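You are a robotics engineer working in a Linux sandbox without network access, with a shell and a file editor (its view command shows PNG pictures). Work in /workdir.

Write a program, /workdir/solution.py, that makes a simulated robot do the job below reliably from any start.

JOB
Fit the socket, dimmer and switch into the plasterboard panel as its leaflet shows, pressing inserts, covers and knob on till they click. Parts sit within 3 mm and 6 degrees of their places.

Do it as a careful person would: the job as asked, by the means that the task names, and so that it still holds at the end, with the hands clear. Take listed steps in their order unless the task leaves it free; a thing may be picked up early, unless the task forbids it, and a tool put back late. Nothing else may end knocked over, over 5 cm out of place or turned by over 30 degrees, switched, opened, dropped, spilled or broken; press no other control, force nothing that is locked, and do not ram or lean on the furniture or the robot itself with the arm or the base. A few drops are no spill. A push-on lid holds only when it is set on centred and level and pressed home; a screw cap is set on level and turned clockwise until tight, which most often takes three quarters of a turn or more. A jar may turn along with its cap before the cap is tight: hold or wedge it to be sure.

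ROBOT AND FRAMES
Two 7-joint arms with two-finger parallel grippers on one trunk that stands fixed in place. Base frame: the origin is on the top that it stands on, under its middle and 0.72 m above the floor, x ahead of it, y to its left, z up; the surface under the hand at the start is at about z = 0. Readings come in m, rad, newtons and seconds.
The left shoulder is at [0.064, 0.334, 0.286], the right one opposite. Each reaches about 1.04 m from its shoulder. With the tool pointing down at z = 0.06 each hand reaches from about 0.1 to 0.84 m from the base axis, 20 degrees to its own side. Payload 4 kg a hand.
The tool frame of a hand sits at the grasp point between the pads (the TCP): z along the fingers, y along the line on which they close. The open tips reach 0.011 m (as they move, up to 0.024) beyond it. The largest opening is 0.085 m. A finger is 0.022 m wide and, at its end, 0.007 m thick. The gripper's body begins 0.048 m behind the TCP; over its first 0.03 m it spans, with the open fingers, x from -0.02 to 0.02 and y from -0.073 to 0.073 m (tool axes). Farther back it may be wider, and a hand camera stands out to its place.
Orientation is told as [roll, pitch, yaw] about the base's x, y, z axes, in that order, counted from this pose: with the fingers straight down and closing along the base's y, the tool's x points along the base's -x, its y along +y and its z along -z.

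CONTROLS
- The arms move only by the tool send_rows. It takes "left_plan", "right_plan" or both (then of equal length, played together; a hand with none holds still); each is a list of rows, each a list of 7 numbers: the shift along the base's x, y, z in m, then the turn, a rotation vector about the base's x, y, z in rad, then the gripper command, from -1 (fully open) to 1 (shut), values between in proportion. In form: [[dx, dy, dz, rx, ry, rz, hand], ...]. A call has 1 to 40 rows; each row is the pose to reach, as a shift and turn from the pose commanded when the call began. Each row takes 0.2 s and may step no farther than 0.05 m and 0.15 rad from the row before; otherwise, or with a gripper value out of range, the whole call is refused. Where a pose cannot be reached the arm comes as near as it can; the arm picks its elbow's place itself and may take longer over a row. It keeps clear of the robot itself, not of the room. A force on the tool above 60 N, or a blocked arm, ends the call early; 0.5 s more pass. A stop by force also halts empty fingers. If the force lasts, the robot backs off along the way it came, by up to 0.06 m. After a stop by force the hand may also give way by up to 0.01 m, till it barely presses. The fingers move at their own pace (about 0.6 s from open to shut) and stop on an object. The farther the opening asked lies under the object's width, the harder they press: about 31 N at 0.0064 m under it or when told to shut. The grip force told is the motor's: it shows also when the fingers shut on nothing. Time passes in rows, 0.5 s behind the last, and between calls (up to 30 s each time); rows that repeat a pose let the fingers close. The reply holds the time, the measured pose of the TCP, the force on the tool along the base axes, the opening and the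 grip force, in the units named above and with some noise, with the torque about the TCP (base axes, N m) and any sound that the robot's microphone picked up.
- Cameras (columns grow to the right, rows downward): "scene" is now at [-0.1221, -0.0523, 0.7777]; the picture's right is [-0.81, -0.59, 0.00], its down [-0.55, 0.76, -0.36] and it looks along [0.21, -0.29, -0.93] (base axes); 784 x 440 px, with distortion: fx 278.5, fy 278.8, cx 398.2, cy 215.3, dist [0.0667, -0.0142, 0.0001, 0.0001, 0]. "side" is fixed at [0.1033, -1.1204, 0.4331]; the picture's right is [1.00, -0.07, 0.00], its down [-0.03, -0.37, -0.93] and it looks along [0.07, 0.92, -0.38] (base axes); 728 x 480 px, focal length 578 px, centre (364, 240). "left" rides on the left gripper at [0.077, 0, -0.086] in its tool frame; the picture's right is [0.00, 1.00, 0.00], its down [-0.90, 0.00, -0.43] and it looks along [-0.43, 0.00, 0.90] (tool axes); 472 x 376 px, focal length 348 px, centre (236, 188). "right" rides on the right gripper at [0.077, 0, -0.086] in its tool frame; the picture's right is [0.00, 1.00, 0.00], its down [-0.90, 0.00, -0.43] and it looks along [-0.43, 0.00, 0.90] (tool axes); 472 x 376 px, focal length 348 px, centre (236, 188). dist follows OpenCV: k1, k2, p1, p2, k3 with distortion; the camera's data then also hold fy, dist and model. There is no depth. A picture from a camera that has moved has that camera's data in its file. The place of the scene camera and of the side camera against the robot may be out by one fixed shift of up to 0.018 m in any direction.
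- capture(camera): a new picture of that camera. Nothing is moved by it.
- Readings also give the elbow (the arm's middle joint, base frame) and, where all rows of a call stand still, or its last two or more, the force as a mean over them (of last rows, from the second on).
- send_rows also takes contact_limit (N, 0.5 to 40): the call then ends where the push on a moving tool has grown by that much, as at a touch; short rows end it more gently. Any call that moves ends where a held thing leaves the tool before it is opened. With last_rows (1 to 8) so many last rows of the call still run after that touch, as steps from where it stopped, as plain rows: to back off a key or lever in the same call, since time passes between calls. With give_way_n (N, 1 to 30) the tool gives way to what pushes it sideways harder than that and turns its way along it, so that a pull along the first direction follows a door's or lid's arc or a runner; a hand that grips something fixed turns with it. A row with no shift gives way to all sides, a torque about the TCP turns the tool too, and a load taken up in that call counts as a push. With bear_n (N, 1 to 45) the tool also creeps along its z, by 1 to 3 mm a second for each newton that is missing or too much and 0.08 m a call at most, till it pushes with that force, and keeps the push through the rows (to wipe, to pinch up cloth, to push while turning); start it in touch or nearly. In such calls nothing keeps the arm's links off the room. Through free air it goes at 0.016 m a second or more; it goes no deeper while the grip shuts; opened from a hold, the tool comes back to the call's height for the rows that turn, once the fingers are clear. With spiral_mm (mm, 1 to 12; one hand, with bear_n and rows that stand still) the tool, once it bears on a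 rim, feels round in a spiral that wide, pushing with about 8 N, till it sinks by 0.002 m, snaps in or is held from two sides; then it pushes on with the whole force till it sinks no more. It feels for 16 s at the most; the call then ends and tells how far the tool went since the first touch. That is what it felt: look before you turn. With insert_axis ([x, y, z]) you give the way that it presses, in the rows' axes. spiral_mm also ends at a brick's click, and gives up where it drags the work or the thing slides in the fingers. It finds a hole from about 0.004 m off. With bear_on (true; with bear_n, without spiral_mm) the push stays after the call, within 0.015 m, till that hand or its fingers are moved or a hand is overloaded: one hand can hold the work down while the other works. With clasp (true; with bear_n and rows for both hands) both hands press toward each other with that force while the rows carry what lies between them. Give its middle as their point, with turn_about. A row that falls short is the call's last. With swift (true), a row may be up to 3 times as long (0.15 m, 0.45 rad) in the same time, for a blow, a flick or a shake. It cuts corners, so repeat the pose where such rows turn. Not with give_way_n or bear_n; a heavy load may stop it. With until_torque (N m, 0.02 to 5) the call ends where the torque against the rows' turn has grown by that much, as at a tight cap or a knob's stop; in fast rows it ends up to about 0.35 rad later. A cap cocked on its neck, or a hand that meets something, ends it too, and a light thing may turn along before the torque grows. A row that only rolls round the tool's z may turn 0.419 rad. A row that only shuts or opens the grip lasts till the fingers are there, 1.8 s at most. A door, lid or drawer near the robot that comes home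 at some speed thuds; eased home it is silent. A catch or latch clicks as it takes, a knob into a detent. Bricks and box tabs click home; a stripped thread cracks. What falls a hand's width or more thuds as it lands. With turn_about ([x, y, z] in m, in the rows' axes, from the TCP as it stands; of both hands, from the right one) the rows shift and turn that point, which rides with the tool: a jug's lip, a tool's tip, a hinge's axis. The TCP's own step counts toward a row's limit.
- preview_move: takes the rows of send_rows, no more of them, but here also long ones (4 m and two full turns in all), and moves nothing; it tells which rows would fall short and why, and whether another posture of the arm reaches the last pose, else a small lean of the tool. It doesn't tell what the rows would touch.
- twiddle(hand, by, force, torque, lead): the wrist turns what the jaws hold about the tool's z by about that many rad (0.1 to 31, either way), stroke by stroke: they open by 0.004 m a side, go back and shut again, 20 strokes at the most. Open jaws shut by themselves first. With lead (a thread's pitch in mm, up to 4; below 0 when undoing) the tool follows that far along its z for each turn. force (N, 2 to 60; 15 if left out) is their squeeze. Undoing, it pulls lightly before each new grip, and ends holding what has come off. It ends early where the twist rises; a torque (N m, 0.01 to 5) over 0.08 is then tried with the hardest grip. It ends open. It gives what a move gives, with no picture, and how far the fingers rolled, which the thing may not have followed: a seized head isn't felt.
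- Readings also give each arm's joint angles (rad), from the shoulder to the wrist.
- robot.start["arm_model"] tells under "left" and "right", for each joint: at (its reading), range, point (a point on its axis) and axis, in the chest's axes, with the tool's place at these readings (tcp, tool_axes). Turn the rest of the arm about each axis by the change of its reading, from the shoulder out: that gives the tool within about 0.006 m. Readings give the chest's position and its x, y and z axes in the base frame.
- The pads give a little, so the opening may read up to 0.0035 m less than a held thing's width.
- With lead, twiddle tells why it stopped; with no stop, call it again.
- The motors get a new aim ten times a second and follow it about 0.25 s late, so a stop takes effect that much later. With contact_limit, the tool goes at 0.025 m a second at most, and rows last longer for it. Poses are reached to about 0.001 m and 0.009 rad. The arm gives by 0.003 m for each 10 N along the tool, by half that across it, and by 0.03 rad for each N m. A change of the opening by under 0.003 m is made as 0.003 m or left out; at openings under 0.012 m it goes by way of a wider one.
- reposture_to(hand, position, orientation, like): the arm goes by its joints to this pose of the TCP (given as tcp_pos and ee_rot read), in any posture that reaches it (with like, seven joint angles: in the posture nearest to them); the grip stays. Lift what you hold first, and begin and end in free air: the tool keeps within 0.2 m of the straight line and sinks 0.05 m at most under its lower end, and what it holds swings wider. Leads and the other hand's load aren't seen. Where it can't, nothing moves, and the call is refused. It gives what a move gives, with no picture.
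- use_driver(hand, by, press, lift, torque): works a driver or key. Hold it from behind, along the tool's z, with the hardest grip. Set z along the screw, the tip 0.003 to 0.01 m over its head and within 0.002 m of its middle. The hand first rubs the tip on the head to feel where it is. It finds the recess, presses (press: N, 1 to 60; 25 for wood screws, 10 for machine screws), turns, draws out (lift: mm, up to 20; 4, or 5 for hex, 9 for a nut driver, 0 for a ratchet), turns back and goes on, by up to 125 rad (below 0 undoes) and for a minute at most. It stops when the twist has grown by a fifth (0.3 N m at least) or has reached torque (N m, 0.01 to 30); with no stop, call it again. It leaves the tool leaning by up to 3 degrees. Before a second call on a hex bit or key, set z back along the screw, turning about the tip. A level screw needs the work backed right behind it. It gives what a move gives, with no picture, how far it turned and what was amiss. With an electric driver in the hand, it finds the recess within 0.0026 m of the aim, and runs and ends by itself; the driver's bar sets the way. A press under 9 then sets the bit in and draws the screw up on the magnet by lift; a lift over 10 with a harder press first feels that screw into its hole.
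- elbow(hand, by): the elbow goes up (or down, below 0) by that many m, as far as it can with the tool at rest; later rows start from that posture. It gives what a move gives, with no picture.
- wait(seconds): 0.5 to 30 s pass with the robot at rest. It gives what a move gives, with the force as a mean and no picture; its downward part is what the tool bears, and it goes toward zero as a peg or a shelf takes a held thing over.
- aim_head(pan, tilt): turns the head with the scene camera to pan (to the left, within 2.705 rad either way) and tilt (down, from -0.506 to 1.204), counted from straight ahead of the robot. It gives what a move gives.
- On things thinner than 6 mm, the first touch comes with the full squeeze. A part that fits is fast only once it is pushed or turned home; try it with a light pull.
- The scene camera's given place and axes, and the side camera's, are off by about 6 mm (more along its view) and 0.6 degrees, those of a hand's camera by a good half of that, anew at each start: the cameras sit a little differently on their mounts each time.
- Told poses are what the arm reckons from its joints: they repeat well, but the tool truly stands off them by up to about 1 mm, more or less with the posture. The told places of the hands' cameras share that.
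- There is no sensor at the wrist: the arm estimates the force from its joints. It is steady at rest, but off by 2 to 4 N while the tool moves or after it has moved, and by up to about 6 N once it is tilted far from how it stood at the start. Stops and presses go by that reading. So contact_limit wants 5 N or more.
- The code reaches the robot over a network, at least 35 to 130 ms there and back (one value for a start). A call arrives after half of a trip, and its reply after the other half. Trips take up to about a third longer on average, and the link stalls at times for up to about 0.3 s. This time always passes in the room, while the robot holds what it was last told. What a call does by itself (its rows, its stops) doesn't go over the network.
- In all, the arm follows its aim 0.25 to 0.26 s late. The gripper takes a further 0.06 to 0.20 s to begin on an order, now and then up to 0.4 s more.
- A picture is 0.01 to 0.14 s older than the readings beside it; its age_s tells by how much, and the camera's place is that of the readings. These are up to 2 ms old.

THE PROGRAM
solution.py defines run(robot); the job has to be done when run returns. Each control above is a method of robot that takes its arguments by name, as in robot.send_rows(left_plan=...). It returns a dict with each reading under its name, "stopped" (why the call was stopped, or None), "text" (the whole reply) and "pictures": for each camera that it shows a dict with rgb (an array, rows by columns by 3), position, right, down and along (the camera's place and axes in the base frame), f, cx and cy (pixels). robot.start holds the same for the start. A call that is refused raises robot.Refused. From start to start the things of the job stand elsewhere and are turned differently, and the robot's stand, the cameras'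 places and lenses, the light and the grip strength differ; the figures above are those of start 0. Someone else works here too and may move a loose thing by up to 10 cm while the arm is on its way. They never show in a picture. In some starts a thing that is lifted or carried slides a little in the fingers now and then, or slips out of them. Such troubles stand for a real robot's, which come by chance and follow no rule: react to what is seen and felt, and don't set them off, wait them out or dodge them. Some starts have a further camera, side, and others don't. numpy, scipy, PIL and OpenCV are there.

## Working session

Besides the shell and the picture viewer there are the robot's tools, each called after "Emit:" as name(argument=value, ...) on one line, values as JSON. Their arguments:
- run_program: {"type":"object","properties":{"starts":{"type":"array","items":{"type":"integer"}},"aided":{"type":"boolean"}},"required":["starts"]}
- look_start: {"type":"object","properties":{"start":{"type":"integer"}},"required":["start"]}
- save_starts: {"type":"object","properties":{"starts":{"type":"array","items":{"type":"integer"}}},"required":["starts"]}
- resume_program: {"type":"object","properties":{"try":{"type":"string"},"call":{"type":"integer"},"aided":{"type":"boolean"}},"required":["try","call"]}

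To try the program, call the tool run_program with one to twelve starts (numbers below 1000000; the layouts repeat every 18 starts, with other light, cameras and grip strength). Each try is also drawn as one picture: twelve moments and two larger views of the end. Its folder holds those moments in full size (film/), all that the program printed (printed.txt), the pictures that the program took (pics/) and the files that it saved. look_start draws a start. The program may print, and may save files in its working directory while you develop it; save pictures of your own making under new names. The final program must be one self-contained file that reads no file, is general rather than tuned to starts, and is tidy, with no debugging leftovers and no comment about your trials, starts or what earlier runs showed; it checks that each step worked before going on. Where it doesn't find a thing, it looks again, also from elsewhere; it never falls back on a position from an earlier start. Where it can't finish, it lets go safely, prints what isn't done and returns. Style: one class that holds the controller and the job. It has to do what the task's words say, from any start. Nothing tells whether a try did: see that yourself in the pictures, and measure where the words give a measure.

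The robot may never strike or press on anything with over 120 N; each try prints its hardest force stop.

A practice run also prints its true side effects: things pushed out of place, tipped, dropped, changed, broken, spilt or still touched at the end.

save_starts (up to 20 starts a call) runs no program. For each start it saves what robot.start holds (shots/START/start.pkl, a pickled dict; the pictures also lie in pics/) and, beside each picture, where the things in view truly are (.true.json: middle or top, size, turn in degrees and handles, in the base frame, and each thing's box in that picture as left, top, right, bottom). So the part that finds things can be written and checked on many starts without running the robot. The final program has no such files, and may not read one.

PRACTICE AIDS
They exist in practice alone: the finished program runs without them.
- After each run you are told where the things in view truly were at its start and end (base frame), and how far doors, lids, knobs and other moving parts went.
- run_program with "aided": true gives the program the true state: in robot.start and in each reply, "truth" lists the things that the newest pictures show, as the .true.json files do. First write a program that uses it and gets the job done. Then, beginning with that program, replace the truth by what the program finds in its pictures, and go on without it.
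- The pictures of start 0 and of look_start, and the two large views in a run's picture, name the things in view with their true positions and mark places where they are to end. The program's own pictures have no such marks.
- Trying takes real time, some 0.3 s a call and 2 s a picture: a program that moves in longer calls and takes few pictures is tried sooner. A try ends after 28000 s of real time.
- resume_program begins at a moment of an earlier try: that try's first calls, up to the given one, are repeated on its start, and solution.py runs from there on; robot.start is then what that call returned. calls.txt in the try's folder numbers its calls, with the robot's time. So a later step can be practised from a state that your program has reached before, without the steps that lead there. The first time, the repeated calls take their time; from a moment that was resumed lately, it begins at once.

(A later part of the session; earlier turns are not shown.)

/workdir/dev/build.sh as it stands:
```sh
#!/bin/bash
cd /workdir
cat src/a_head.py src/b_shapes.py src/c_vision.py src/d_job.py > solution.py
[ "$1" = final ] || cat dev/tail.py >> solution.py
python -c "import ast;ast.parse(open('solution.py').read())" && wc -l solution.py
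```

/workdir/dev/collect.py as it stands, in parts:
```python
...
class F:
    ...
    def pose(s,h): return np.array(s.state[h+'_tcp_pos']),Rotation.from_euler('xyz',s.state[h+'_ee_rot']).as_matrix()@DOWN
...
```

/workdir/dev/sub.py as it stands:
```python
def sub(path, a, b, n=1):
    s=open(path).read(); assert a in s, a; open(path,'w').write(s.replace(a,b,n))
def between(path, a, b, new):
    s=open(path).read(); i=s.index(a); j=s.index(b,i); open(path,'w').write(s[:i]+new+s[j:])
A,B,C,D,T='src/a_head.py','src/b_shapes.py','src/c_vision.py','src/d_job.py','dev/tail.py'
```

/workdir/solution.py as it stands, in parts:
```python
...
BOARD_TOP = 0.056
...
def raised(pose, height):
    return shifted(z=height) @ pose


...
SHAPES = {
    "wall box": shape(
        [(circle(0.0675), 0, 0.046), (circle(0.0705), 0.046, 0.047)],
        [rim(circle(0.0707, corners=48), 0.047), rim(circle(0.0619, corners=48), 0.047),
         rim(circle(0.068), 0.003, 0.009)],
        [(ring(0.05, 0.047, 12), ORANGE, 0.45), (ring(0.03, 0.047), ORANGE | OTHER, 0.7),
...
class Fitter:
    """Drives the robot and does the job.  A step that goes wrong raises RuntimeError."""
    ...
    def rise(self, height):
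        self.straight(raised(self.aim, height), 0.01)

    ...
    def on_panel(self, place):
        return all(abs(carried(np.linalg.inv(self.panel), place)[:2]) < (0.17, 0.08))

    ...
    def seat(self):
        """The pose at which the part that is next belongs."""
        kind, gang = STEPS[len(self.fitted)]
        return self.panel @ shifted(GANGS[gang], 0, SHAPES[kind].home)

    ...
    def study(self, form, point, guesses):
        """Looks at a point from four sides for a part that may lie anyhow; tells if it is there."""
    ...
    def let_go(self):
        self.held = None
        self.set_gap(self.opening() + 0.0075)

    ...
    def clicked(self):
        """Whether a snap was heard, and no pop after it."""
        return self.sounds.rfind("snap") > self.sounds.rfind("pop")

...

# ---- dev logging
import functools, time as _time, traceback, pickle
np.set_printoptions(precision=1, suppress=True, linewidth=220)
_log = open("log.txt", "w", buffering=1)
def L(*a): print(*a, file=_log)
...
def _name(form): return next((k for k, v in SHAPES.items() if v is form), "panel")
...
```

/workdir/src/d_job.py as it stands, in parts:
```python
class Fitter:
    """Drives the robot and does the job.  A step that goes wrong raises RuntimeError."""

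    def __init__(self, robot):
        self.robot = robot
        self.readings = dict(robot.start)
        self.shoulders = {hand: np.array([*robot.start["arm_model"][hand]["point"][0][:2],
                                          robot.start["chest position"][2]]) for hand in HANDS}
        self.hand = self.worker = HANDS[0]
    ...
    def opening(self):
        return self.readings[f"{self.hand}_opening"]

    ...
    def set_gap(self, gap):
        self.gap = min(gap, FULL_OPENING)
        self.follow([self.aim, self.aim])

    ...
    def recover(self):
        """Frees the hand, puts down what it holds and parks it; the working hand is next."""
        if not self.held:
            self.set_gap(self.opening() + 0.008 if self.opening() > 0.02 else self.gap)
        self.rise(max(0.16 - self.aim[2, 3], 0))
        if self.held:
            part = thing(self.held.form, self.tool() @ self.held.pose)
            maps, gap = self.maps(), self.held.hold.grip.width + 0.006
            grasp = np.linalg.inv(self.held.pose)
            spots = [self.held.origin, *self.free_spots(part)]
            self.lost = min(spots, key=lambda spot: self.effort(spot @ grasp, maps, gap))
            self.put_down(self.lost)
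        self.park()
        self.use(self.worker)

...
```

```bash
cd /workdir && awk '/start \(.dimmer cover/{f=1} f' runs/073_start48/log.txt | grep -v "^  travel\|infeasible\|unwind" | cut -c1-200 | head -90
```

```text
== start ('dimmer cover', 8)
  FETCH dimmer cover [ 134.1 -616.5   -0. ] 82.6
  DROP dimmer cover [ 114.1 -614.    68.7] 82.3 tilt 0.85
  RECOVER #565 pic 104  w 0.0851 [ 133.3 -616.4   85.8] 172.5 sup 0.91 ['dimmer cover: dropped on purpose']
  UNWIND [-0.4  0.1  1.2  1.7 -0.1  1.4  0.2] [-1.   0.1  0.6  1.7 -0.   1.4  0.1]
  SEARCH dimmer cover [   5.7 -615.4    7. ] #588-602 [] merits [(0, 2.8), (0, 2.8), (0, 0.4)]
   SHORT [143.4 882.5  40.4] [ 252.  491. 2119.] [0.34, 0.6, 0.35, 0.0, 0.0, 0.0] [0.918, 0.873, -1.051, 1.04, 0.826, 1.127, -0.222] F [-0.6, -1.9, -1.4] left joints allow a turn about the tool's z of
  SEARCH dimmer cover [  10.9 -606.5    7. ] #606-622 [] merits [(0, 2.8), (0, 2.8), (0, 0.4)]
  SEARCH dimmer cover [ 259.9 -209.    73. ] #625-638 [] merits [(-159, 0.2), (-496, 1.2), (-576, 1.4)]
  SEARCH dimmer cover [ 259.9 -280.    73. ] #641-655 [] merits []
  SEARCH dimmer cover [ 259.9 -351.    73. ] #658-672 [] merits [(-280, 0.7), (-603, 1.7), (-728, 1.4)]
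  SEARCH dimmer cover [ 50.1 -56.6   7. ] #687-701 [] merits [(-316, 1.0), (-419, 1.0), (-559, 0.8)]
  SEARCH dimmer cover [ -7.9 166.9   7. ] #709-723 [] merits [(0, 0.3), (-658, 2.9)]
   SHORT [416.1 913.6 -21.3] [ 227.  650. 1808.] [0.34, 0.6, 0.35, 0.0, 0.0, 0.0] [1.669, 0.766, -0.588, 0.859, 0.853, 1.215, -0.909] F [-1.9, -0.3, -1.5] ] | left joints allow a turn about the tool's
  SEARCH dimmer cover [  16.1 -606.9    7. ] #737-761 [] merits [(0, 2.8), (0, 2.8), (0, 0.4)]
  SEARCH dimmer cover [ 297.  -165.9   73. ] #764-777 [] merits [(-244, 3.1), (-324, 3.1), (-359, 3.1)]
   SHORT [385.8 840.9 -15.7] [  36.  473. 1321.] [0.34, 0.6, 0.35, 0.0, 0.0, 0.0] [1.724, 0.785, -0.56, 0.75, 0.815, 1.576, -1.328] F [-2.0, -0.1, -1.1] 5] | left joints allow a turn about the tool's 
  SEARCH dimmer cover [ -29.2 -374.5    7. ] #786-819 [] merits [(0, 2.9), (0, 0.3)]
  SEARCH dimmer cover [ 297.  -394.1   73. ] #819-836 [('[ 260.8 -281.1   57. ] -89.3', 'tilt 0.07')] merits [(101, 0.1), (68, 0.1), (8, 0.1)]
  plan dimmer cover [ 260.8 -281.1   57. ] -89.3 cost 7.47 turn 180 lean 0.00 final
  measure True [-0.1  0.5 -1.7] [-1. -8.  6.] sup 0.82
  plan dimmer cover [ 260.7 -280.6   55.3] -88.9 cost 7.25 turn 180 lean 0.00 final
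  measure True [-0.3 -2.5  1.9] [-40. -21.  -8.] sup 0.85
  measure True [-0.2 -0.2 -0. ] [ -6.  -9. -10.] sup 0.85
   SHORT [ 0.3  1.6 -6.7] [6. 6. 1.] [0.65, -1.25, 0.11, -0.31, -0.01, 0.02] [1.114, 1.037, -0.361, 0.92, 0.318, 1.237, 0.15] F [-0.5, 1.9, 9.2] low a turn about the tool's z of: [3.142, -3.665] | che
  RECOVER #849 pic 160  w 0.0429 [ 260.5 -284.9   89.9] 90.5 sup 0.85 ['dimmer cover: the fingers did not close on it']
   SHORT [-0.1 -0.1 -4.5] [1. 1. 0.] [0.65, -1.25, 0.11, -0.31, -0.0, 0.01] [1.114, 1.03, -0.36, 0.92, 0.316, 1.243, 0.148] F [-0.3, -0.4, -0.8] left joints allow a turn about the tool's z of: [3.142,
   SHORT [ 0.6 -0.9 11.4] [-10.  -3.  -1.] [0.65, -1.25, 0.18, -0.31, -0.0, 0.01] [1.124, 0.988, -0.365, 0.827, 0.3, 1.382, 0.168] F [-1.8, 0.6, -1.4] left joints allow a turn about the tool's z of: [
  SEARCH dimmer cover [ 260.1 -283.3   73. ] #853-868 [] merits [(-41, 0.1)]
  SEARCH dimmer cover [69.7 63.5  7. ] #883-896 [] merits [(-305, 0.9), (-316, 0.8), (-345, 1.1)]
  SEARCH dimmer cover [ 301.7 -511.4    7. ] #899-915 [] merits [(-810, 0.1), (-900, 0.4), (-1244, 3.0)]
   SHORT [144.2 882.   40.5] [ 260.  492. 2126.] [0.34, 0.6, 0.35, 0.0, 0.0, 0.0] [0.979, 0.794, -0.815, 1.051, 0.595, 1.042, -0.108] F [-0.7, 0.8, -1.5] left joints allow a turn about the tool's z of
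  SEARCH dimmer cover [  10.9 -606.5    7. ] #919-943 [] merits [(0, 2.8), (0, 2.8), (0, 0.4)]
  SEARCH dimmer cover [ 259.9 -209.    73. ] #946-959 [] merits [(-415, 0.6)]
  SEARCH dimmer cover [ 259.9 -280.    73. ] #962-976 [('[ 260.6 -281.3   56.8] 89.9', 'tilt 0.10')] merits [(76, 0.1), (51, 0.1), (-114, 2.8)]
  plan dimmer cover [ 260.6 -281.3   56.8] 89.9 cost 7.81 turn 90 lean 0.00 final
  measure True [ 0.1  0.1 -1.2] [ 10. -39.  10.] sup 0.88
  plan dimmer cover [ 260.7 -281.2   55.7] 90.5 cost 7.53 turn 90 lean 0.00 final
  measure True [-0.3  1.3 -1.7] [ -1. -11.   2.] sup 0.82
   SHORT [-0.   1.5 -3.8] [-7. -4.  1.] [0.64, -1.23, 0.1, 1.24, -0.05, 0.01] [1.107, 1.031, -0.312, 0.941, 0.236, 1.211, -1.368] F [-1.9, 0.4, 5.4] ints allow a turn about the tool's z of: [4.712, -2
   SHORT [-0.   1.8 -3.7] [-7. -2. -1.] [0.64, -1.23, 0.1, 1.24, -0.05, 0.01] [1.108, 1.033, -0.312, 0.937, 0.236, 1.215, -1.37] F [-1.5, 0.3, 5.5] ints allow a turn about the tool's z of: [4.712, -2.
  RECOVER #987 pic 191  w 0.0739 [ 261.6 -281.4   83.6] -179.3 sup 0.82 ['dimmer cover: something is in the way']
  plan dimmer cover [ 260.4 -279.9   54. ] 90.7 cost 8.02 turn -90 lean 0.00 final
  measure True [ 1.7 -0.2  0.5] [ 1. -4. -6.] sup 0.80
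  plan dimmer cover [ 262.1 -280.2   54.5] 90.3 cost 7.68 turn -90 lean 0.00 final
  measure True [-1.9 -0.7  2.6] [ 3. -5. -1.] sup 0.66
  measure True [-1.7  0.6  0.4] [  7. -35.  -2.] sup 0.84
   #1006 t=2039 {} z=94.5 tip=70.0 F [-2.2, 6.7, 2.8] w 0.0227 the held thing left the tool; the comman 
  RECOVER #1006 pic 194  w 0.0227 [ 262.5 -278.6   94.5] 0.5 sup 0.84 ['dimmer cover: the fingers did not close on it']
   SHORT [1.1 1.6 4.5] [-5. -7. -2.] [0.64, -1.24, 0.18, -1.9, 0.03, -0.0] [0.998, 1.035, -0.723, 0.836, 0.578, 1.435, 1.618] F [-0.5, 1.0, -1.3] left joints allow a turn about the tool's z of: [1.571
  SEARCH dimmer cover [ 258.4 -280.3   73. ] #1011-1026 [] merits [(99, 0.1), (99, 0.1), (50, 0.1)]
  SEARCH dimmer cover [69.7 63.5  7. ] #1041-1054 [] merits [(-266, 0.7), (-304, 0.8), (-325, 0.9)]
   SHORT [ 93.6 985.7 191.5] [  67.  637. 1366.] [0.34, 0.6, 0.35, 0.0, 0.0, 0.0] [1.417, 1.091, -0.155, 0.777, 0.639, 0.88, -0.962] F [-3.4, -1.3, -1.5] left joints allow a turn about the tool's z of
   SHORT [  0.    0.  195.2] [0. 0. 0.] [0.67, -1.47, 0.3, 0.66, 0.59, 0.0] [1.417, 1.091, -0.155, 0.777, 0.639, 0.88, -0.962] F [-3.4, -1.2, -1.6] left joints allow a turn about the tool's z of: [4.1
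  SEARCH dimmer cover [ 301.7 -519.4    7. ] #1057-1073 [] merits []
   SHORT [144.3 880.3  40.8] [ 259.  481. 2122.] [0.34, 0.6, 0.35, 0.0, 0.0, 0.0] [0.988, 0.787, -0.789, 1.045, 0.565, 1.045, -0.098] F [-0.9, -0.2, -1.3] left joints allow a turn about the tool's z o
  SEARCH dimmer cover [  10.9 -606.5    7. ] #1077-1101 [] merits [(0, 2.8), (0, 2.8), (0, 0.4)]
  SEARCH dimmer cover [ 259.9 -209.    73. ] #1104-1117 [] merits [(-214, 0.4), (-424, 1.7), (-456, 1.4)]
  SEARCH dimmer cover [ 259.9 -280.    73. ] #1120-1134 [('[ 261.1 -281.    58.5] -89.9', 'tilt 0.04')] merits [(139, 0.0), (86, 0.1), (53, 0.1)]
  plan dimmer cover [ 261.1 -281.    58.5] -89.9 cost 0.45 turn 180 lean 0.28 final
  measure True [-0.3 -0.9  1.7] [ 7. -5.  4.] sup 0.88
  plan dimmer cover [ 260.8 -281.8   60.2] -89.7 cost 0.13 turn 180 lean 0.28 final
  measure True [-0.  -0.4 -1.5] [  6. -18.   2.] sup 0.83
  measure True [ 0.2 -0.1 -0.9] [-1. -9. -2.] sup 0.86
   SHORT [ 0.8  2.1 -9.5] [15.  1.  5.] [0.57, -1.2, 0.1, -0.37, 0.26, 0.02] [0.843, 0.937, -0.7, 1.346, 0.625, 0.808, -0.065] F [-3.9, 1.5, 11.9] low a turn about the tool's z of: [3.491, -4.014] | c
  RECOVER #1149 pic 226  w 0.0061 [ 260.6 -279.4   96.6] 90.1 sup 0.86 ['dimmer cover: the fingers did not close on it']
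   #1151 t=2349 {} z=150.6 tip=124.0 F [-1.1, 0.0, -3.3] w 0.0061 None pop
   SHORT [-1.2 -1.7  9.4] [-9. -2. -0.] [0.56, -1.2, 0.17, -0.37, 0.28, 0.02] [0.833, 0.874, -0.738, 1.279, 0.567, 0.935, -0.021] F [-1.1, 0.0, -3.3]  allow a turn about the tool's z of: [3.316, -4.01
   #1155 t=2367 {} z=222.8 tip=212.3 F [-2.1, 2.2, -1.2] w 0.0851 None thud, thud
  SEARCH dimmer cover [ 261.  -282.3   73. ] #1153-1168 [] merits [(-777, 0.1)]
  SEARCH dimmer cover [69.7 63.5  7. ] #1183-1196 [] merits [(-269, 0.8), (-358, 1.1), (-386, 0.8)]
   SHORT [ 94.6 978.1 191.8] [  70.  634. 1358.] [0.34, 0.6, 0.35, 0.0, 0.0, 0.0] [1.504, 1.058, 0.105, 0.836, 0.361, 0.806, -0.867] F [-2.2, -0.8, -0.4] 5] | left joints allow a turn about the tool's
   SHORT [  0.    0.  195.5] [0. 0. 0.] [0.67, -1.47, 0.3, 0.67, 0.59, 0.0] [1.504, 1.058, 0.105, 0.836, 0.361, 0.806, -0.867] F [-2.2, -0.9, -0.3] 5] | left joints allow a turn about the tool's z of:
  SEARCH dimmer cover [ 301.7 -511.4    7. ] #1199-1215 [] merits [(-838, 0.2), (-838, 0.2), (-870, 0.3)]
   SHORT [144.3 882.7  41.4] [ 256.  487. 2125.] [0.34, 0.6, 0.35, 0.0, 0.0, 0.0] [0.986, 0.798, -0.812, 1.04, 0.593, 1.051, -0.106] F [-1.0, -0.8, -0.8] left joints allow a turn about the tool's z of
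  SEARCH dimmer cover [  10.9 -606.5    7. ] #1219-1243 [] merits [(0, 2.8), (0, 2.8), (0, 0.4)]
  SEARCH dimmer cover [ 259.9 -209.    73. ] #1246-1259 [] merits [(-388, 0.0), (-549, 2.8)]
  SEARCH dimmer cover [ 259.9 -280.    73. ] #1262-1276 [] merits [(-646, 2.9), (-725, 0.4)]
  SEARCH dimmer cover [ 259.9 -351.    73. ] #1279-1293 [] merits [(-548, 0.1), (-608, 0.0)]
  SEARCH dimmer cover [ 50.1 -56.6   7. ] #1308-1321 [] merits [(-534, 1.1), (-603, 1.0), (-734, 0.8)]
  SEARCH dimmer cover [80.1  6.9  7. ] #1325-1339 [] merits [(-541, 0.2), (-619, 0.7), (-670, 0.9)]
   SHORT [415.7 914.4 -21.5] [ 216.  651. 1810.] [0.34, 0.6, 0.35, 0.0, 0.0, 0.0] [1.67, 0.777, -0.602, 0.843, 0.869, 1.234, -0.906] F [-1.5, -0.5, -2.0] ] | left joints allow a turn about the tool's 
  SEARCH dimmer cover [  16.1 -606.9    7. ] #1353-1377 [] merits [(0, 2.8), (0, 2.8), (0, 0.4)]
  SEARCH dimmer cover [ 297.  -165.9   73. ] #1380-1393 [] merits [(-382, 0.1), (-392, 0.1)]
   SHORT [385.9 840.3 -16.4] [  35.  469. 1328.] [0.34, 0.6, 0.35, 0.0, 0.0, 0.0] [1.721, 0.787, -0.572, 0.747, 0.822, 1.581, -1.325] F [-1.3, 0.4, -2.0] 5] | left joints allow a turn about the tool's
  SEARCH dimmer cover [ -29.2 -374.5    7. ] #1402-1435 [] merits [(0, 2.7), (0, 0.5), (0, 0.3)]
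  SEARCH dimmer cover [ 297.  -394.1   73. ] #1435-1452 [] merits [(-385, 0.1)]
  SEARCH dimmer cover [103.2  45.5   7. ] #1470-1483 [] merits [(-360, 0.8), (-443, 2.3), (-451, 1.1)]
  SEARCH dimmer cover [ 143.2 -613.4    7. ] #1497-1518 [] merits [(0, 2.8), (0, 2.8), (0, 0.4)]
  SEARCH dimmer cover [  11.9 -605.1    7. ] #1522-1544 [] merits [(0, 2.8), (0, 2.8), (0, 0.4)]
```

```bash
cd /workdir && for s in 196 198; do awk '/DROP/{f=1} f' runs/073_start$s/log.txt | grep -v "unwind" | cut -c1-170 | head -24; echo; done
```

```text
  DROP socket insert [ 469.8 -561.6   72.4] 112.7 tilt 0.70
  RECOVER #181 pic 39  w 0.0853 [ 436.2 -558.5  112.4] 174.4 sup 0.99 ['socket insert: dropped on purpose']
  travel #184 [  84.1 -669.1  326.2] 94.1 [0.34, -1.5, 0.35, 0.0, 0.0, 0.0] j [-2.2  0.1 -0.7  1.7  0.1  1.4 -0.1]
  travel #185 [340.6 522.  326.2] -145.6 [0.34, 0.6, 0.35, 0.0, 0.0, 0.0] j [ 0.4  0.1  1.2  1.7 -0.1  1.4  0.2]
  travel #187 [ 456.5 -255.2  274.8] 135.0 [0.62, -1.0, 0.28, 0.22, 0.3, 0.0] j [ 1.2  0.8  0.4  0.8 -0.3  1.3 -0.1]
  travel #190 [373.6 -83.2 274.8] 135.0 [0.43, -0.95, 0.28, 0.17, 0.3, 0.0] j [ 1.3  0.3  0.5  1.6 -0.2  0.9  0. ]
  travel #193 [187.5 -40.7 274.8] 135.0 [0.31, -1.37, 0.28, 0.58, 0.3, 0.0] j [ 1.7  0.1  0.4  2.   0.2  0.9 -0.6]
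  travel #196 [  53.7 -150.8  274.8] 105.0 [0.39, -1.65, 0.28, 0.34, 0.3, 0.0] j [ 1.9  0.3  0.3  1.7  0.   0.9 -0.3]
  travel #199 [ 143.2 -294.3  252.4] 45.0 [0.54, -1.18, 0.22, -1.18, 0.6, 0.0] j [ 1.1  0.7 -0.2  1.3 -0.5  1.   1.4]
  travel #202 [ 231.2 -421.5  266.6] 75.0 [0.65, -1.25, 0.26, -0.58, 0.45, 0.0] j [ 1.3  0.9  0.1  0.6 -0.3  1.2  0.6]
  travel #205 [ 378.5 -379.   266.6] 105.0 [0.64, -1.12, 0.26, -0.19, 0.45, 0.0] j [ 1.2  0.9  0.2  0.7 -0.3  1.1  0.3]
  travel #207 [340.6 522.  326.2] -145.6 [0.34, 0.6, 0.35, 0.0, 0.0, 0.0] j [ 0.4  0.1  1.1  1.7 -0.1  1.4  0.1]
  SEARCH socket insert [ 461.9 -587.5   20.1] #206-207 [] merits [(0, 2.8), (0, 2.8), (0, 0.4)]
  travel #210 [ 255.1 -208.5  236. ] -0.0 [0.57, -1.22, 0.26, -1.92, 0.0, 0.0] j [ 1.2  0.7 -0.1  1.1  0.1  1.4  1.9]
  travel #213 [ 276.2 -150.2  223.5] 75.0 [0.43, -0.95, 0.22, -0.88, 0.45, 0.0] j [ 1.   0.4  0.   1.7 -0.5  0.8  1.2]
  travel #216 [ 265.3 -211.2  236. ] 150.0 [0.58, -1.21, 0.26, 0.68, 0.0, 0.0] j [ 1.5  0.7  0.6  1.1 -0.4  1.4 -0.5]
  travel #219 [ 202.3 -224.1  223.5] -165.0 [0.59, -1.55, 0.22, 1.81, 0.45, 0.0] j [ 1.5  0.8 -0.1  1.1  0.5  1.4 -2. ]
  travel #221 [340.6 522.  326.2] -145.6 [0.34, 0.6, 0.35, 0.0, 0.0, 0.0] j [ 0.   0.1  0.7  1.7 -0.   1.3  0.1]
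  SEARCH socket insert [ 260.6 -208.5   86. ] #207-221 [] merits [(-328, 1.7), (-355, 1.5), (-364, 1.6)]
  travel #223 [ 251.7 -175.3  274.8] 105.0 [0.45, -1.19, 0.28, -0.12, 0.3, 0.0] j [ 1.1  0.4 -0.2  1.5  0.   0.9  0.1]
  travel #226 [ 255.3 -279.5  236. ] -0.0 [0.64, -1.26, 0.26, -1.88, 0.0, 0.0] j [ 1.1  0.9 -0.5  0.7  0.4  1.6  1.7]
  travel #229 [ 276.4 -221.2  223.5] 75.0 [0.49, -1.03, 0.22, -0.8, 0.45, 0.0] j [ 0.8  0.6 -0.4  1.5 -0.1  0.8  0.8]
  travel #232 [ 265.5 -282.2  236. ] 150.0 [0.65, -1.25, 0.26, 0.72, 0.0, 0.0] j [ 1.3  0.9  0.1  0.6 -0.1  1.6 -0.7]
  travel #235 [ 223.  -289.6  231. ] -165.0 [0.65, -1.46, 0.24, 1.72, 0.3, 0.0] j [ 1.6  0.9  0.4  0.7 -0.   1.6 -1.6]

  DROP socket insert [ 481.5 -515.8   77.7] 98.4 tilt 0.84
  RECOVER #197 pic 44  w 0.0853 [ 442.8 -521.4  112.4] -171.6 sup 0.98 ['socket insert: dropped on purpose']
  travel #200 [  84.1 -669.1  326.1] 94.1 [0.34, -1.5, 0.35, 0.0, 0.0, 0.0] j [-2.1  0.1 -0.6  1.7  0.1  1.4 -0.1]
  travel #201 [340.6 522.  326.1] -145.6 [0.34, 0.6, 0.35, 0.0, 0.0, 0.0] j [ 0.2  0.1  0.9  1.7 -0.1  1.4  0.1]
  travel #203 [ 385.6 -423.   252.4] 120.0 [0.65, -1.19, 0.22, 0.15, 0.6, 0.0] j [ 1.2  0.9  0.1  0.8 -0.   0.9 -0.1]
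  travel #205 [340.6 522.  326.1] -145.6 [0.34, 0.6, 0.35, 0.0, 0.0, 0.0] j [ 0.3  0.1  1.   1.7 -0.1  1.3  0.1]
  SEARCH socket insert [ 548.3 -567.    20.1] #204-205 [] merits [(0, 2.8), (0, 2.8), (0, 0.4)]
  travel #207 [ 463.1 -250.6  274.8] 120.0 [0.62, -0.95, 0.28, -0.1, 0.3, 0.0] j [ 1.   0.8  0.2  0.8 -0.2  1.2  0.2]
  travel #210 [380.3 -78.6 274.8] 120.0 [0.43, -0.88, 0.28, -0.17, 0.3, 0.0] j [ 1.   0.3  0.2  1.6 -0.2  0.9  0.3]
  travel #213 [211.4 -31.5 274.8] 90.0 [0.31, -1.06, 0.28, -0.51, 0.3, 0.0] j [ 1.1  0.1  0.   2.  -0.2  0.9  0.6]
  travel #216 [  71.  -151.7  274.8] 75.0 [0.39, -1.48, 0.28, -0.35, 0.3, 0.0] j [ 1.4  0.3 -0.1  1.7 -0.1  0.9  0.4]
  travel #219 [ 142.7 -295.1  252.4] 45.0 [0.54, -1.18, 0.22, -1.18, 0.6, 0.0] j [ 1.   0.7 -0.4  1.3 -0.4  1.   1.3]
  travel #222 [ 230.8 -422.3  266.6] 75.0 [0.66, -1.25, 0.26, -0.58, 0.45, 0.0] j [ 1.2  1.  -0.1  0.6 -0.2  1.2  0.6]
  travel #225 [ 378.1 -379.8  266.6] 105.0 [0.65, -1.12, 0.26, -0.19, 0.45, 0.0] j [ 1.1  0.9  0.1  0.7 -0.2  1.1  0.3]
  travel #227 [340.6 522.  326.1] -145.6 [0.34, 0.6, 0.35, 0.0, 0.0, 0.0] j [ 0.2  0.1  0.9  1.7 -0.1  1.3  0.1]
  SEARCH socket insert [ 549.5 -564.3   20.1] #226-227 [] merits [(0, 2.8), (0, 2.8), (0, 0.4)]
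  travel #230 [ 254.8 -209.3  236. ] -0.0 [0.57, -1.22, 0.26, -1.92, 0.0, 0.0] j [ 1.1  0.7 -0.2  1.1  0.2  1.4  1.8]
  travel #233 [ 275.9 -151.1  223.5] 75.0 [0.43, -0.95, 0.22, -0.88, 0.45, 0.0] j [ 0.9  0.4 -0.1  1.7 -0.4  0.8  1.1]
  travel #236 [ 265.1 -212.1  236. ] 150.0 [0.58, -1.21, 0.26, 0.69, 0.0, 0.0] j [ 1.4  0.7  0.4  1.1 -0.3  1.4 -0.5]
  travel #239 [ 202.1 -224.9  223.5] -165.0 [0.59, -1.55, 0.22, 1.81, 0.45, 0.0] j [ 1.5  0.8 -0.   1.1  0.4  1.4 -1.9]
  travel #241 [340.6 522.  326.1] -145.6 [0.34, 0.6, 0.35, 0.0, 0.0, 0.0] j [ 0.1  0.1  0.8  1.7 -0.1  1.3  0.1]
  SEARCH socket insert [ 260.3 -209.3   86. ] #227-241 [] merits [(-322, 1.5), (-338, 1.6), (-463, 1.6)]
  travel #243 [ 251.4 -176.1  274.8] 105.0 [0.45, -1.19, 0.28, -0.12, 0.3, 0.0] j [ 1.2  0.4 -0.   1.5 -0.   0.9  0.1]
  travel #246 [ 254.8 -280.3  236. ] -0.0 [0.64, -1.26, 0.26, -1.88, 0.0, 0.0] j [ 1.1  0.9 -0.4  0.7  0.3  1.6  1.8]
```

```bash
cd /workdir && python - <<'E'
exec(open('dev/sub.py').read())
old=open('runs/072_start48/solution.py').read()
i=old.index('class Fitter:'); j=old.index('\n\n# ---- dev logging')
open(D,'w').write(old[i:j])
sub(D,'''            self.set_gap(self.opening() + 0.008 if self.opening() > 0.02 else self.gap)
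''','''            self.set_gap(self.opening() + 0.008 if self.opening() > 0.002 else self.gap)
''')
E
diff src/d_job.py src_before_far/d_job.py | head -120; tail -c 200 src/d_job.py | cat -A | tail -4; grep -h "SEARCH" runs/06[2-9]_*/log.txt runs/05[5-9]_*/log.txt | grep -v "\[\] merits" | awk '{print}' | grep -E "\] +#[0-9-]+ \[\('\[ *2[4-7][0-9]\.[0-9]* +-(2[0-9][0-9]|3[0-6][0-9])" | cut -c1-170 | head -50
```

```text
393,396d392
<     def doubts(self, pose):
<         """How often a part was not there when it seemed to be at that pose."""
<         return sum(within(pose, phantom, 0.008, 4) for phantom in self.phantoms)
< 
404c400,401
<             if fit.merit > 25 + 40 * self.doubts(fit.pose):
---
>             doubts = sum(within(fit.pose, pose, 0.008, 4) for pose in self.phantoms)
>             if fit.merit > 25 + 40 * doubts:
409,412c406
<         """Looks at a point from four sides for a part that may lie anyhow; tells if it is there.
< 
<         If the point is too far off for that, the first guess stands.
<         """
---
>         """Looks at a point from four sides for a part that may lie anyhow; tells if it is there."""
416,418d409
<         if not views and guesses and not self.doubts(guesses[0]):
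<             self.loose.append(thing(form, guesses[0]))
<             return True
672,677c663,666
<         goals = [resting(part.form, shifted(*(spot - part.pose)[:2, 3]) @ part.pose)
<                  for spot in self.free_spots(part)]
<         if not goals or apart(self.shoulders[self.hand], part.pose) < EASY_REACH:
<             raise RuntimeError("no way to take it was found")
<         for view in filter(None, (self.look_at(part.pose[:3, 3], away) for away in (0.52, 0.44))):
<             carve(self.skyline, view)
---
>         spots, maps = self.free_spots(part), self.maps(part)
>         far = apart(self.shoulders[self.hand], part.pose) > EASY_REACH
>         if not (far and spots and standing(part.pose)):
>             raise RuntimeError("it is out of reach")
680d668
<         maps, self.lost = self.maps(part), part.pose
682,688c670,673
<         ways = holds(part.form.grips, LEANS[:9]) if standing(part.pose) else [
<             way._replace(grasp=shifted(yaw=turn) @ way.grasp)
<             for way in holds(part.form.tilters, STEEP_LEANS) for turn in part.form.alike]
<         self.gap = min(ways[0].grip.width + 0.018, FULL_OPENING)
<         tools = [[pose @ way.grasp for way in ways] for pose in (part.pose, *goals)]
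<         efforts = np.array([[self.effort(tool, maps, self.gap) + abs(tool[2, 0]) for tool in row]
<                             for row in tools])
---
>         self.lost = part.pose
>         ways, gap = holds(part.form.grips, LEANS[:9]), part.form.grips[0].width + 0.018
>         efforts = np.array([[self.effort(pose @ way.grasp, maps, gap) + abs(way.lean)
>                              for way in ways] for pose in (part.pose, *spots)])
692,694c677,681
<         goal, way = np.unravel_index(costs.argmin(), costs.shape)
<         self.travel(backed(tools[0][way], HOVER))
<         self.line_up(tools[0][way], shifted(z=fingertip(ways[way].grip.width)))
---
>         spot, way = np.unravel_index(costs.argmin(), costs.shape)
>         tool = part.pose @ ways[way].grasp
>         self.gap = min(gap, FULL_OPENING)
>         self.travel(backed(tool, HOVER))
>         self.line_up(tool, shifted(z=fingertip(ways[way].grip.width)))
695a683
>         self.lost = None
697,698c685
<         self.put_down(goals[goal])
<         self.lost = goals[goal]
---
>         self.relay(spots[spot])
918c905
<             self.set_gap(self.opening() + 0.008 if self.opening() > 0.002 else self.gap)
---
>             self.set_gap(self.opening() + 0.008 if self.opening() > 0.02 else self.gap)
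$
$
def run(robot):$
    Fitter(robot).work()$
  SEARCH switch rocker [ 255.  -348.8   73. ] #559-573 [('[ 248.  -341.4   69.6] -75.4', 'tilt 0.07')] merits [(400, 0.1), (392, 0.1), (392, 0.1)]
  SEARCH dimmer cover [ 258.1 -226.4   73. ] #486-499 [('[ 255.8 -226.8   72.9] -84.7', 'tilt 0.02')] merits [(294, 0.0), (290, 0.0), (286, 0.0)]
  SEARCH switch rocker [ 264.3 -331.8   73. ] #564-577 [('[ 267.9 -336.2   69.6] -87.3', 'tilt 0.03')] merits [(432, 0.0), (432, 0.0), (432, 0.0)]
  SEARCH socket cover [ 264.5 -211.7   73. ] #282-295 [('[ 260.6 -216.3   68.8] -0.4', 'tilt 0.03')] merits [(364, 0.0), (356, 0.0), (352, 0.0)]
  SEARCH dimmer cover [ 270.3 -312.7   73. ] #353-366 [('[ 269.4 -317.5   70. ] 75.6', 'tilt 0.01')] merits [(348, 0.0), (348, 0.0), (348, 0.0)]
  SEARCH switch rocker [ 267.5 -360.4   73. ] #428-441 [('[ 279.1 -359.6   69.8] 80.5', 'tilt 0.04')] merits [(402, 0.0), (402, 0.0), (402, 0.0)]
  SEARCH dimmer cover [ 272.  -276.5   73. ] #367-380 [('[ 273.7 -275.9   71.4] -65.1', 'tilt 0.12')] merits [(302, 0.1), (302, 0.1), (298, 0.1)]
  SEARCH socket cover [ 281.9 -201.8   73. ] #289-302 [('[ 276.1 -201.8   69. ] -179.5', 'tilt 0.04')] merits [(336, 0.0), (336, 0.0), (336, 0.0)]
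  SEARCH dimmer insert [ 279.2 -292.7   93.5] #278-291 [('[ 278.4 -308.3   57.5] -167.7', 'tilt 0.00')] merits [(620, 0.0), (616, 0.0), (616, 0.0)]
  SEARCH dimmer insert [ 260.2 -287.3   93.5] #230-243 [('[ 259.2 -280.2   30.3] -10.5', 'tilt 0.02')] merits [(579, 0.0), (575, 0.0), (575, 0.0)]
  SEARCH socket insert [ 262.6 -194.3   86. ] #153-166 [('[ 262.4 -201.8   46.6] -104.7', 'tilt 0.44')] merits [(543, 0.4), (539, 0.4), (539, 0.4)]
  SEARCH dimmer insert [ 271.9 -270.6   93.5] #240-253 [('[ 260.5 -280.    30.8] -91.3', 'tilt 0.00')] merits [(642, 0.0), (642, 0.0), (642, 0.0)]
  SEARCH socket insert [ 273.7 -212.3   86. ] #127-140 [('[ 260.1 -209.3   31.3] 109.7', 'tilt 0.00')] merits [(568, 0.0), (568, 0.0), (568, 0.0)]
  SEARCH dimmer insert [ 268.5 -283.1   93.5] #215-228 [('[ 259.6 -279.5   30.7] -1.8', 'tilt 0.01')] merits [(542, 0.0), (542, 0.0), (542, 0.0)]
  SEARCH switch insert [ 274.9 -352.1   85.2] #303-316 [('[ 259.9 -350.6   31. ] 116.4', 'tilt 0.01')] merits [(698, 0.0), (694, 0.0), (694, 0.0)]
  SEARCH socket insert [ 266.8 -207.8   86. ] #127-140 [('[ 259.5 -208.8   31.3] 79.8', 'tilt 0.00')] merits [(404, 0.0), (404, 0.0), (404, 0.0)]
  SEARCH dimmer insert [ 256.9 -244.6   93.5] #239-252 [('[ 259.7 -279.    31.5] -65.3', 'tilt 0.00')] merits [(551, 0.0), (551, 0.0), (547, 0.0)]
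  SEARCH socket insert [ 279.9 -210.7   86. ] #129-142 [('[ 260.3 -209.    31.5] -87.0', 'tilt 0.00')] merits [(467, 0.0), (467, 0.0), (467, 0.0)]
  SEARCH dimmer insert [ 279.7 -269.9   93.5] #241-254 [('[ 259.9 -280.6   31.2] -87.5', 'tilt 0.00')] merits [(573, 0.0), (569, 0.0), (561, 0.0)]
```

```bash
cd /workdir && cat > dev/seats.py <<'E'

_identify = Fitter.identify
_tag = [None]
_k = [0]
def _ident(s, views, form, guesses):
    _k[0] += 1
    def pack(parts): return [(_name(p.form), p.pose) for p in parts]
    slim = [dict(pose=v.pose, focal=v.focal, centre=v.centre, colours=v.colours, image=v.image.astype(np.float16)) for v in views]
    pickle.dump(dict(tag=_tag[0], views=slim, form=_name(form), guesses=guesses, panel=s.panel, fitted=pack(s.fitted), loose=pack(s.loose)), open(f"id_{_k[0]:02d}.pkl", "wb"))
    return _identify(s, views, form, guesses)
Fitter.identify = _ident
_fit = Fitter.fit
def _fit_first(s, kind):
    form = SHAPES[kind]
    if len(s.fitted) in (0, 2) or len(s.fitted) >= 3:
        before = list(s.loose)
        _tag[0] = "empty"
        L("  EMPTY SEAT")
        place = s.seat()[:3, 3] * (1, 1, 0)
        s.study(form, place + (0, 0, BOARD_TOP + 0.01 + form.height / 2), [raised(s.seat(), h) for h in (0.0, 0.006)])
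        s.loose = [p for p in s.loose if not s.on_panel(p.pose[:3, 3])]
        _tag[0] = "other"
    return _fit(s, kind)
Fitter.fit = _fit_first
_lower_in = Fitter.lower_in
_left = set()
def _leave(s, seat):
    r = _lower_in(s, seat)
    n = len(s.fitted)
    if r and n >= 7 and n not in _left and not s.clicked():
        _left.add(n)
        s.let_go()
        s.rise(0.045)
        s.lost = seat
        _tag[0] = "seated"
        raise RuntimeError("left on purpose")
    return r
Fitter.lower_in = _leave
E
dev/build.sh && cat dev/seats.py >> solution.py; df -h /workdir | tail -1
```

```text
1865 solution.py
/dev/vda        252G  9.0G   73G  11% /
```

Emit:
run_program(starts=[221,222,223,224,225,226])

```text
start 221: the program ran to its end; ended at 1600 s after 795 calls; force stops 0; side effects: none; picture: runs/074_start221/film.png
truly, at the start (base frame, m): wall box middle [0.137, -0.076, 0.024], turned -67.0 degrees; wall box middle [0.286, -0.037, 0.024], turned -103.0 degrees; wall box middle [0.475, -0.162, 0.024], turned -83.0 degrees; triple frame middle [0.372, -0.255, 0.006], turned -91.0 degrees; socket insert middle [0.443, -0.448, 0.02], turned -94.0 degrees; dimmer insert middle [0.2, -0.519, 0.028], turned -102.0 degrees; switch insert middle [0.316, -0.475, 0.02], turned -75.0 degrees; socket cover middle [0.156, 0.09, 0.007], turned -56.0 degrees; dimmer cover middle [0.245, -0.615, 0.007], turned -56.0 degrees; switch rocker middle [0.383, 0.005, 0.007], turned -95.0 degrees; dimmer knob middle [0.385, -0.595, 0.008], turned -96.0 degrees; worn stator middle [0.34, 0.155, 0.05], turned -90.0 degrees; wing nut middle [0.43, 0.17, 0.012], turned -120.0 degrees; panel leaflet middle [0.654, -0.256, 0.133], turned -87.0 degrees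; new stator middle [0.24, 0.16, 0.05], turned -90.0 degrees; wing nut middle [0.43, 0.245, 0.012], turned -70.0 degrees
truly, at the end (base frame, m): wall box middle [0.26, -0.209, 0.034], turned -89.0 degrees; wall box middle [0.26, -0.279, 0.034], turned -89.0 degrees; wall box middle [0.26, -0.35, 0.034], turned -90.0 degrees; triple frame middle [0.26, -0.28, 0.062], turned -90.0 degrees; socket insert middle [0.26, -0.209, 0.05], turned -90.0 degrees; dimmer insert middle [0.26, -0.28, 0.057], turned -90.0 degrees; switch insert middle [0.26, -0.351, 0.05], turned -90.0 degrees; socket cover middle [0.26, -0.209, 0.066], turned -90.0 degrees; dimmer cover middle [0.26, -0.28, 0.066], turned -90.0 degrees; switch rocker middle [0.26, -0.351, 0.066], turned -90.0 degrees; dimmer knob middle [0.26, -0.28, 0.082], turned -54.0 degrees; scrap tray middle [0.275, 0.545, 0.018], turned -90.0 degrees; outlet flange middle [0.405, 0.375, 0.027], turned -87.0 degrees; pump leaflet middle [0.649, 0.335, 0.133], turned -90.0 degrees; wing nut middle [0.43, 0.245, 0.012], turned -70.0 degrees
socket cover: left on purpose
socket cover: it slipped out of the fingers
dimmer cover: left on purpose
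switch rocker: left on purpose
knob: left on purpose

start 222: the program ran to its end; ended at 1377 s after 679 calls; force stops 0; side effects: none; picture: runs/074_start222/film.png
truly, at the start (base frame, m): wall box middle [0.102, -0.103, 0.024], turned -100.0 degrees; wall box middle [0.241, -0.052, 0.024], turned -104.0 degrees; wall box middle [0.465, -0.032, 0.024], turned -129.0 degrees; triple frame middle [0.425, -0.243, 0.006], turned -86.0 degrees; socket insert middle [0.404, -0.492, 0.02], turned -108.0 degrees; dimmer insert middle [0.127, -0.524, 0.028], turned -120.0 degrees; switch insert middle [0.283, -0.513, 0.02], turned -113.0 degrees; socket cover middle [0.118, 0.009, 0.007], turned -104.0 degrees; dimmer cover middle [0.293, -0.646, 0.007], turned -98.0 degrees; switch rocker middle [0.367, 0.049, 0.007], turned -80.0 degrees; dimmer knob middle [0.412, -0.617, 0.008], turned -86.0 degrees; worn stator middle [0.34, 0.155, 0.05], turned -90.0 degrees; panel leaflet middle [0.614, -0.32, 0.133], turned -96.0 degrees; wing nut middle [0.43, 0.17, 0.012], turned -120.0 degrees; new stator middle [0.24, 0.16, 0.05], turned -90.0 degrees
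truly, at the end (base frame, m): wall box middle [0.26, -0.351, 0.034], turned -92.0 degrees; wall box middle [0.26, -0.208, 0.034], turned -89.0 degrees; wall box middle [0.26, -0.28, 0.034], turned -90.0 degrees; triple frame middle [0.26, -0.28, 0.062], turned -90.0 degrees; socket insert middle [0.26, -0.209, 0.05], turned -90.0 degrees; dimmer insert middle [0.26, -0.28, 0.057], turned -90.0 degrees; switch insert middle [0.26, -0.351, 0.05], turned -90.0 degrees; socket cover middle [0.26, -0.209, 0.066], turned -90.0 degrees; dimmer cover middle [0.26, -0.28, 0.066], turned -90.0 degrees; switch rocker middle [0.26, -0.351, 0.066], turned -90.0 degrees; dimmer knob middle [0.26, -0.28, 0.082], turned -87.0 degrees; scrap tray middle [0.275, 0.545, 0.018], turned -90.0 degrees; outlet flange middle [0.405, 0.375, 0.027], turned -87.0 degrees; panel leaflet middle [0.614, -0.32, 0.133], turned -96.0 degrees; pump leaflet middle [0.649, 0.335, 0.133], turned -90.0 degrees; wing nut middle [0.43, 0.245, 0.012], turned -70.0 degrees
socket cover: left on purpose
dimmer cover: left on purpose
switch rocker: left on purpose
knob: left on purpose

start 223: the program ran to its end; ended at 1402 s after 707 calls; force stops 0; side effects: none; picture: runs/074_start223/film.png
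truly, at the start (base frame, m): wall box middle [0.218, -0.06, 0.024], turned -80.0 degrees; wall box middle [0.329, -0.056, 0.024], turned -81.0 degrees; wall box middle [0.436, -0.042, 0.024], turned -116.0 degrees; triple frame middle [0.421, -0.286, 0.006], turned -86.0 degrees; socket insert middle [0.383, -0.48, 0.02], turned -88.0 degrees; dimmer insert middle [0.115, -0.528, 0.028], turned -59.0 degrees; switch insert middle [0.259, -0.483, 0.02], turned -81.0 degrees; socket cover middle [0.151, 0.04, 0.007], turned -116.0 degrees; dimmer cover middle [0.25, -0.601, 0.007], turned -63.0 degrees; switch rocker middle [0.317, 0.07, 0.007], turned -55.0 degrees; dimmer knob middle [0.335, -0.657, 0.008], turned -100.0 degrees; panel leaflet middle [0.606, -0.246, 0.133], turned -93.0 degrees; wing nut middle [0.43, 0.17, 0.012], turned -120.0 degrees; worn stator middle [0.34, 0.155, 0.05], turned -90.0 degrees; wing nut middle [0.43, 0.245, 0.012], turned -70.0 degrees; pump leaflet middle [0.649, 0.335, 0.133], turned -90.0 degrees
truly, at the end (base frame, m): wall box middle [0.26, -0.209, 0.034], turned -92.0 degrees; wall box middle [0.26, -0.281, 0.034], turned -92.0 degrees; wall box middle [0.26, -0.352, 0.034], turned -90.0 degrees; triple frame middle [0.26, -0.28, 0.062], turned -90.0 degrees; socket insert middle [0.26, -0.209, 0.05], turned -90.0 degrees; dimmer insert middle [0.26, -0.28, 0.057], turned -90.0 degrees; switch insert middle [0.26, -0.351, 0.05], turned -90.0 degrees; socket cover middle [0.26, -0.209, 0.066], turned -90.0 degrees; dimmer cover middle [0.26, -0.28, 0.066], turned -90.0 degrees; switch rocker middle [0.26, -0.351, 0.066], turned -90.0 degrees; dimmer knob middle [0.26, -0.28, 0.082], turned -158.0 degrees; scrap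 tray middle [0.275, 0.545, 0.018], turned -90.0 degrees; outlet flange middle [0.405, 0.375, 0.027], turned -87.0 degrees; pump leaflet middle [0.649, 0.335, 0.133], turned -90.0 degrees; wing nut middle [0.43, 0.245, 0.012], turned -70.0 degrees
socket cover: left on purpose
dimmer cover: left on purpose
switch rocker: left on purpose
knob: left on purpose

start 224: the program ran to its end; ended at 1868 s after 910 calls; force stops 0; side effects: none; picture: runs/074_start224/film.png
truly, at the start (base frame, m): wall box middle [0.128, -0.122, 0.024], turned -89.0 degrees; wall box middle [0.335, -0.038, 0.024], turned -105.0 degrees; wall box middle [0.485, -0.095, 0.024], turned -90.0 degrees; triple frame middle [0.44, -0.271, 0.006], turned -126.0 degrees; socket insert middle [0.439, -0.564, 0.02], turned -83.0 degrees; dimmer insert middle [0.088, -0.439, 0.028], turned -72.0 degrees; switch insert middle [0.329, -0.493, 0.02], turned -111.0 degrees; socket cover middle [0.33, 0.066, 0.007], turned -120.0 degrees; dimmer cover middle [0.119, -0.633, 0.007], turned -70.0 degrees; switch rocker middle [0.241, -0.031, 0.007], turned -91.0 degrees; dimmer knob middle [0.359, -0.583, 0.008], turned -120.0 degrees; worn stator middle [0.34, 0.155, 0.05], turned -90.0 degrees; panel leaflet middle [0.658, -0.312, 0.133], turned -91.0 degrees; wing nut middle [0.43, 0.17, 0.012], turned -120.0 degrees; new stator middle [0.24, 0.16, 0.05], turned -90.0 degrees
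truly, at the end (base frame, m): wall box middle [0.26, -0.351, 0.034], turned -90.0 degrees; wall box middle [0.26, -0.28, 0.034], turned -92.0 degrees; wall box middle [0.26, -0.209, 0.034], turned -89.0 degrees; triple frame middle [0.26, -0.28, 0.062], turned -90.0 degrees; socket insert middle [0.26, -0.209, 0.05], turned -90.0 degrees; dimmer insert middle [0.26, -0.28, 0.057], turned -90.0 degrees; switch insert middle [0.26, -0.351, 0.05], turned -90.0 degrees; socket cover middle [0.26, -0.209, 0.066], turned -90.0 degrees; dimmer cover middle [0.26, -0.28, 0.066], turned -90.0 degrees; switch rocker middle [0.26, -0.351, 0.066], turned -90.0 degrees; dimmer knob middle [0.26, -0.28, 0.082], turned -60.0 degrees; scrap tray middle [0.275, 0.545, 0.018], turned -90.0 degrees; outlet flange middle [0.405, 0.375, 0.027], turned -87.0 degrees; pump leaflet middle [0.649, 0.335, 0.133], turned -90.0 degrees; wing nut middle [0.43, 0.245, 0.012], turned -70.0 degrees; panel leaflet middle [0.658, -0.312, 0.133], turned -91.0 degrees
dimmer insert: it slipped out of the fingers
switch insert: it slipped out of the fingers
switch insert: it slipped out of the fingers
socket cover: left on purpose
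dimmer cover: it slipped out of the fingers
dimmer cover: left on purpose
switch rocker: left on purpose
knob: it was not between the fingers
knob: left on purpose

start 225: the program ran to its end; ended at 1402 s after 695 calls; force stops 0; side effects: none; picture: runs/074_start225/film.png
truly, at the start (base frame, m): wall box middle [0.149, -0.064, 0.024], turned -121.0 degrees; wall box middle [0.277, -0.059, 0.024], turned -111.0 degrees; wall box middle [0.413, -0.004, 0.024], turned -113.0 degrees; triple frame middle [0.436, -0.275, 0.006], turned -106.0 degrees; socket insert middle [0.516, -0.481, 0.02], turned -106.0 degrees; switch insert middle [0.315, -0.532, 0.02], turned -101.0 degrees; socket cover middle [0.113, 0.061, 0.007], turned -119.0 degrees; dimmer cover middle [0.168, -0.633, 0.007], turned -102.0 degrees; switch rocker middle [0.31, 0.039, 0.007], turned -98.0 degrees; dimmer knob middle [0.371, -0.652, 0.008], turned -104.0 degrees; panel leaflet middle [0.629, -0.173, 0.133], turned -89.0 degrees; worn stator middle [0.34, 0.155, 0.05], turned -90.0 degrees; wing nut middle [0.43, 0.17, 0.012], turned -120.0 degrees; new stator middle [0.24, 0.16, 0.05], turned -90.0 degrees
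truly, at the end (base frame, m): wall box middle [0.26, -0.28, 0.034], turned -91.0 degrees; wall box middle [0.26, -0.209, 0.034], turned -91.0 degrees; wall box middle [0.26, -0.351, 0.034], turned -92.0 degrees; triple frame middle [0.26, -0.28, 0.062], turned -90.0 degrees; socket insert middle [0.26, -0.209, 0.05], turned -91.0 degrees; switch insert middle [0.26, -0.351, 0.05], turned -90.0 degrees; socket cover middle [0.26, -0.209, 0.066], turned -90.0 degrees; dimmer cover middle [0.26, -0.28, 0.066], turned -89.0 degrees; switch rocker middle [0.26, -0.351, 0.066], turned -90.0 degrees; dimmer knob middle [0.26, -0.28, 0.082], turned -171.0 degrees; scrap tray middle [0.275, 0.545, 0.018], turned -90.0 degrees; outlet flange middle [0.405, 0.375, 0.027], turned -87.0 degrees; pump leaflet middle [0.649, 0.335, 0.133], turned -90.0 degrees; wing nut middle [0.43, 0.245, 0.012], turned -70.0 degrees
socket cover: left on purpose
dimmer cover: left on purpose
switch rocker: left on purpose
knob: left on purpose

start 226: the program ran to its end; ended at 1512 s after 772 calls; force stops 0; side effects: none; picture: runs/074_start226/film.png
truly, at the start (base frame, m): wall box middle [0.122, -0.024, 0.024], turned -74.0 degrees; wall box middle [0.247, -0.057, 0.024], turned -79.0 degrees; wall box middle [0.405, -0.066, 0.024], turned -58.0 degrees; triple frame middle [0.406, -0.356, 0.006], turned -81.0 degrees; socket insert middle [0.458, -0.546, 0.02], turned -100.0 degrees; dimmer insert middle [0.144, -0.468, 0.028], turned -67.0 degrees; switch insert middle [0.246, -0.526, 0.02], turned -94.0 degrees; socket cover middle [0.224, 0.072, 0.007], turned -108.0 degrees; dimmer cover middle [0.32, -0.649, 0.007], turned -95.0 degrees; switch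 rocker middle [0.361, 0.033, 0.007], turned -75.0 degrees; dimmer knob middle [0.366, -0.534, 0.008], turned -121.0 degrees; panel leaflet middle [0.596, -0.15, 0.133], turned -85.0 degrees; worn stator middle [0.34, 0.155, 0.05], turned -90.0 degrees; wing nut middle [0.43, 0.17, 0.012], turned -120.0 degrees; new stator middle [0.24, 0.16, 0.05], turned -90.0 degrees
truly, at the end (base frame, m): wall box middle [0.26, -0.28, 0.034], turned -90.0 degrees; wall box middle [0.26, -0.209, 0.034], turned -87.0 degrees; wall box middle [0.26, -0.351, 0.034], turned -91.0 degrees; triple frame middle [0.26, -0.28, 0.062], turned -90.0 degrees; socket insert middle [0.26, -0.209, 0.05], turned -90.0 degrees; dimmer insert middle [0.26, -0.28, 0.057], turned -90.0 degrees; switch insert middle [0.26, -0.351, 0.05], turned -90.0 degrees; socket cover middle [0.26, -0.209, 0.066], turned -90.0 degrees; dimmer cover middle [0.26, -0.28, 0.066], turned -91.0 degrees; switch rocker middle [0.26, -0.351, 0.066], turned -90.0 degrees; dimmer knob middle [0.26, -0.28, 0.082], turned -32.0 degrees; scrap tray middle [0.275, 0.545, 0.018], turned -90.0 degrees; outlet flange middle [0.405, 0.375, 0.027], turned -87.0 degrees; pump leaflet middle [0.649, 0.335, 0.133], turned -90.0 degrees; wing nut middle [0.43, 0.245, 0.012], turned -70.0 degrees
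wall box: it was not between the fingers
socket cover: left on purpose
dimmer cover: left on purpose
switch rocker: left on purpose
knob: left on purpose
```

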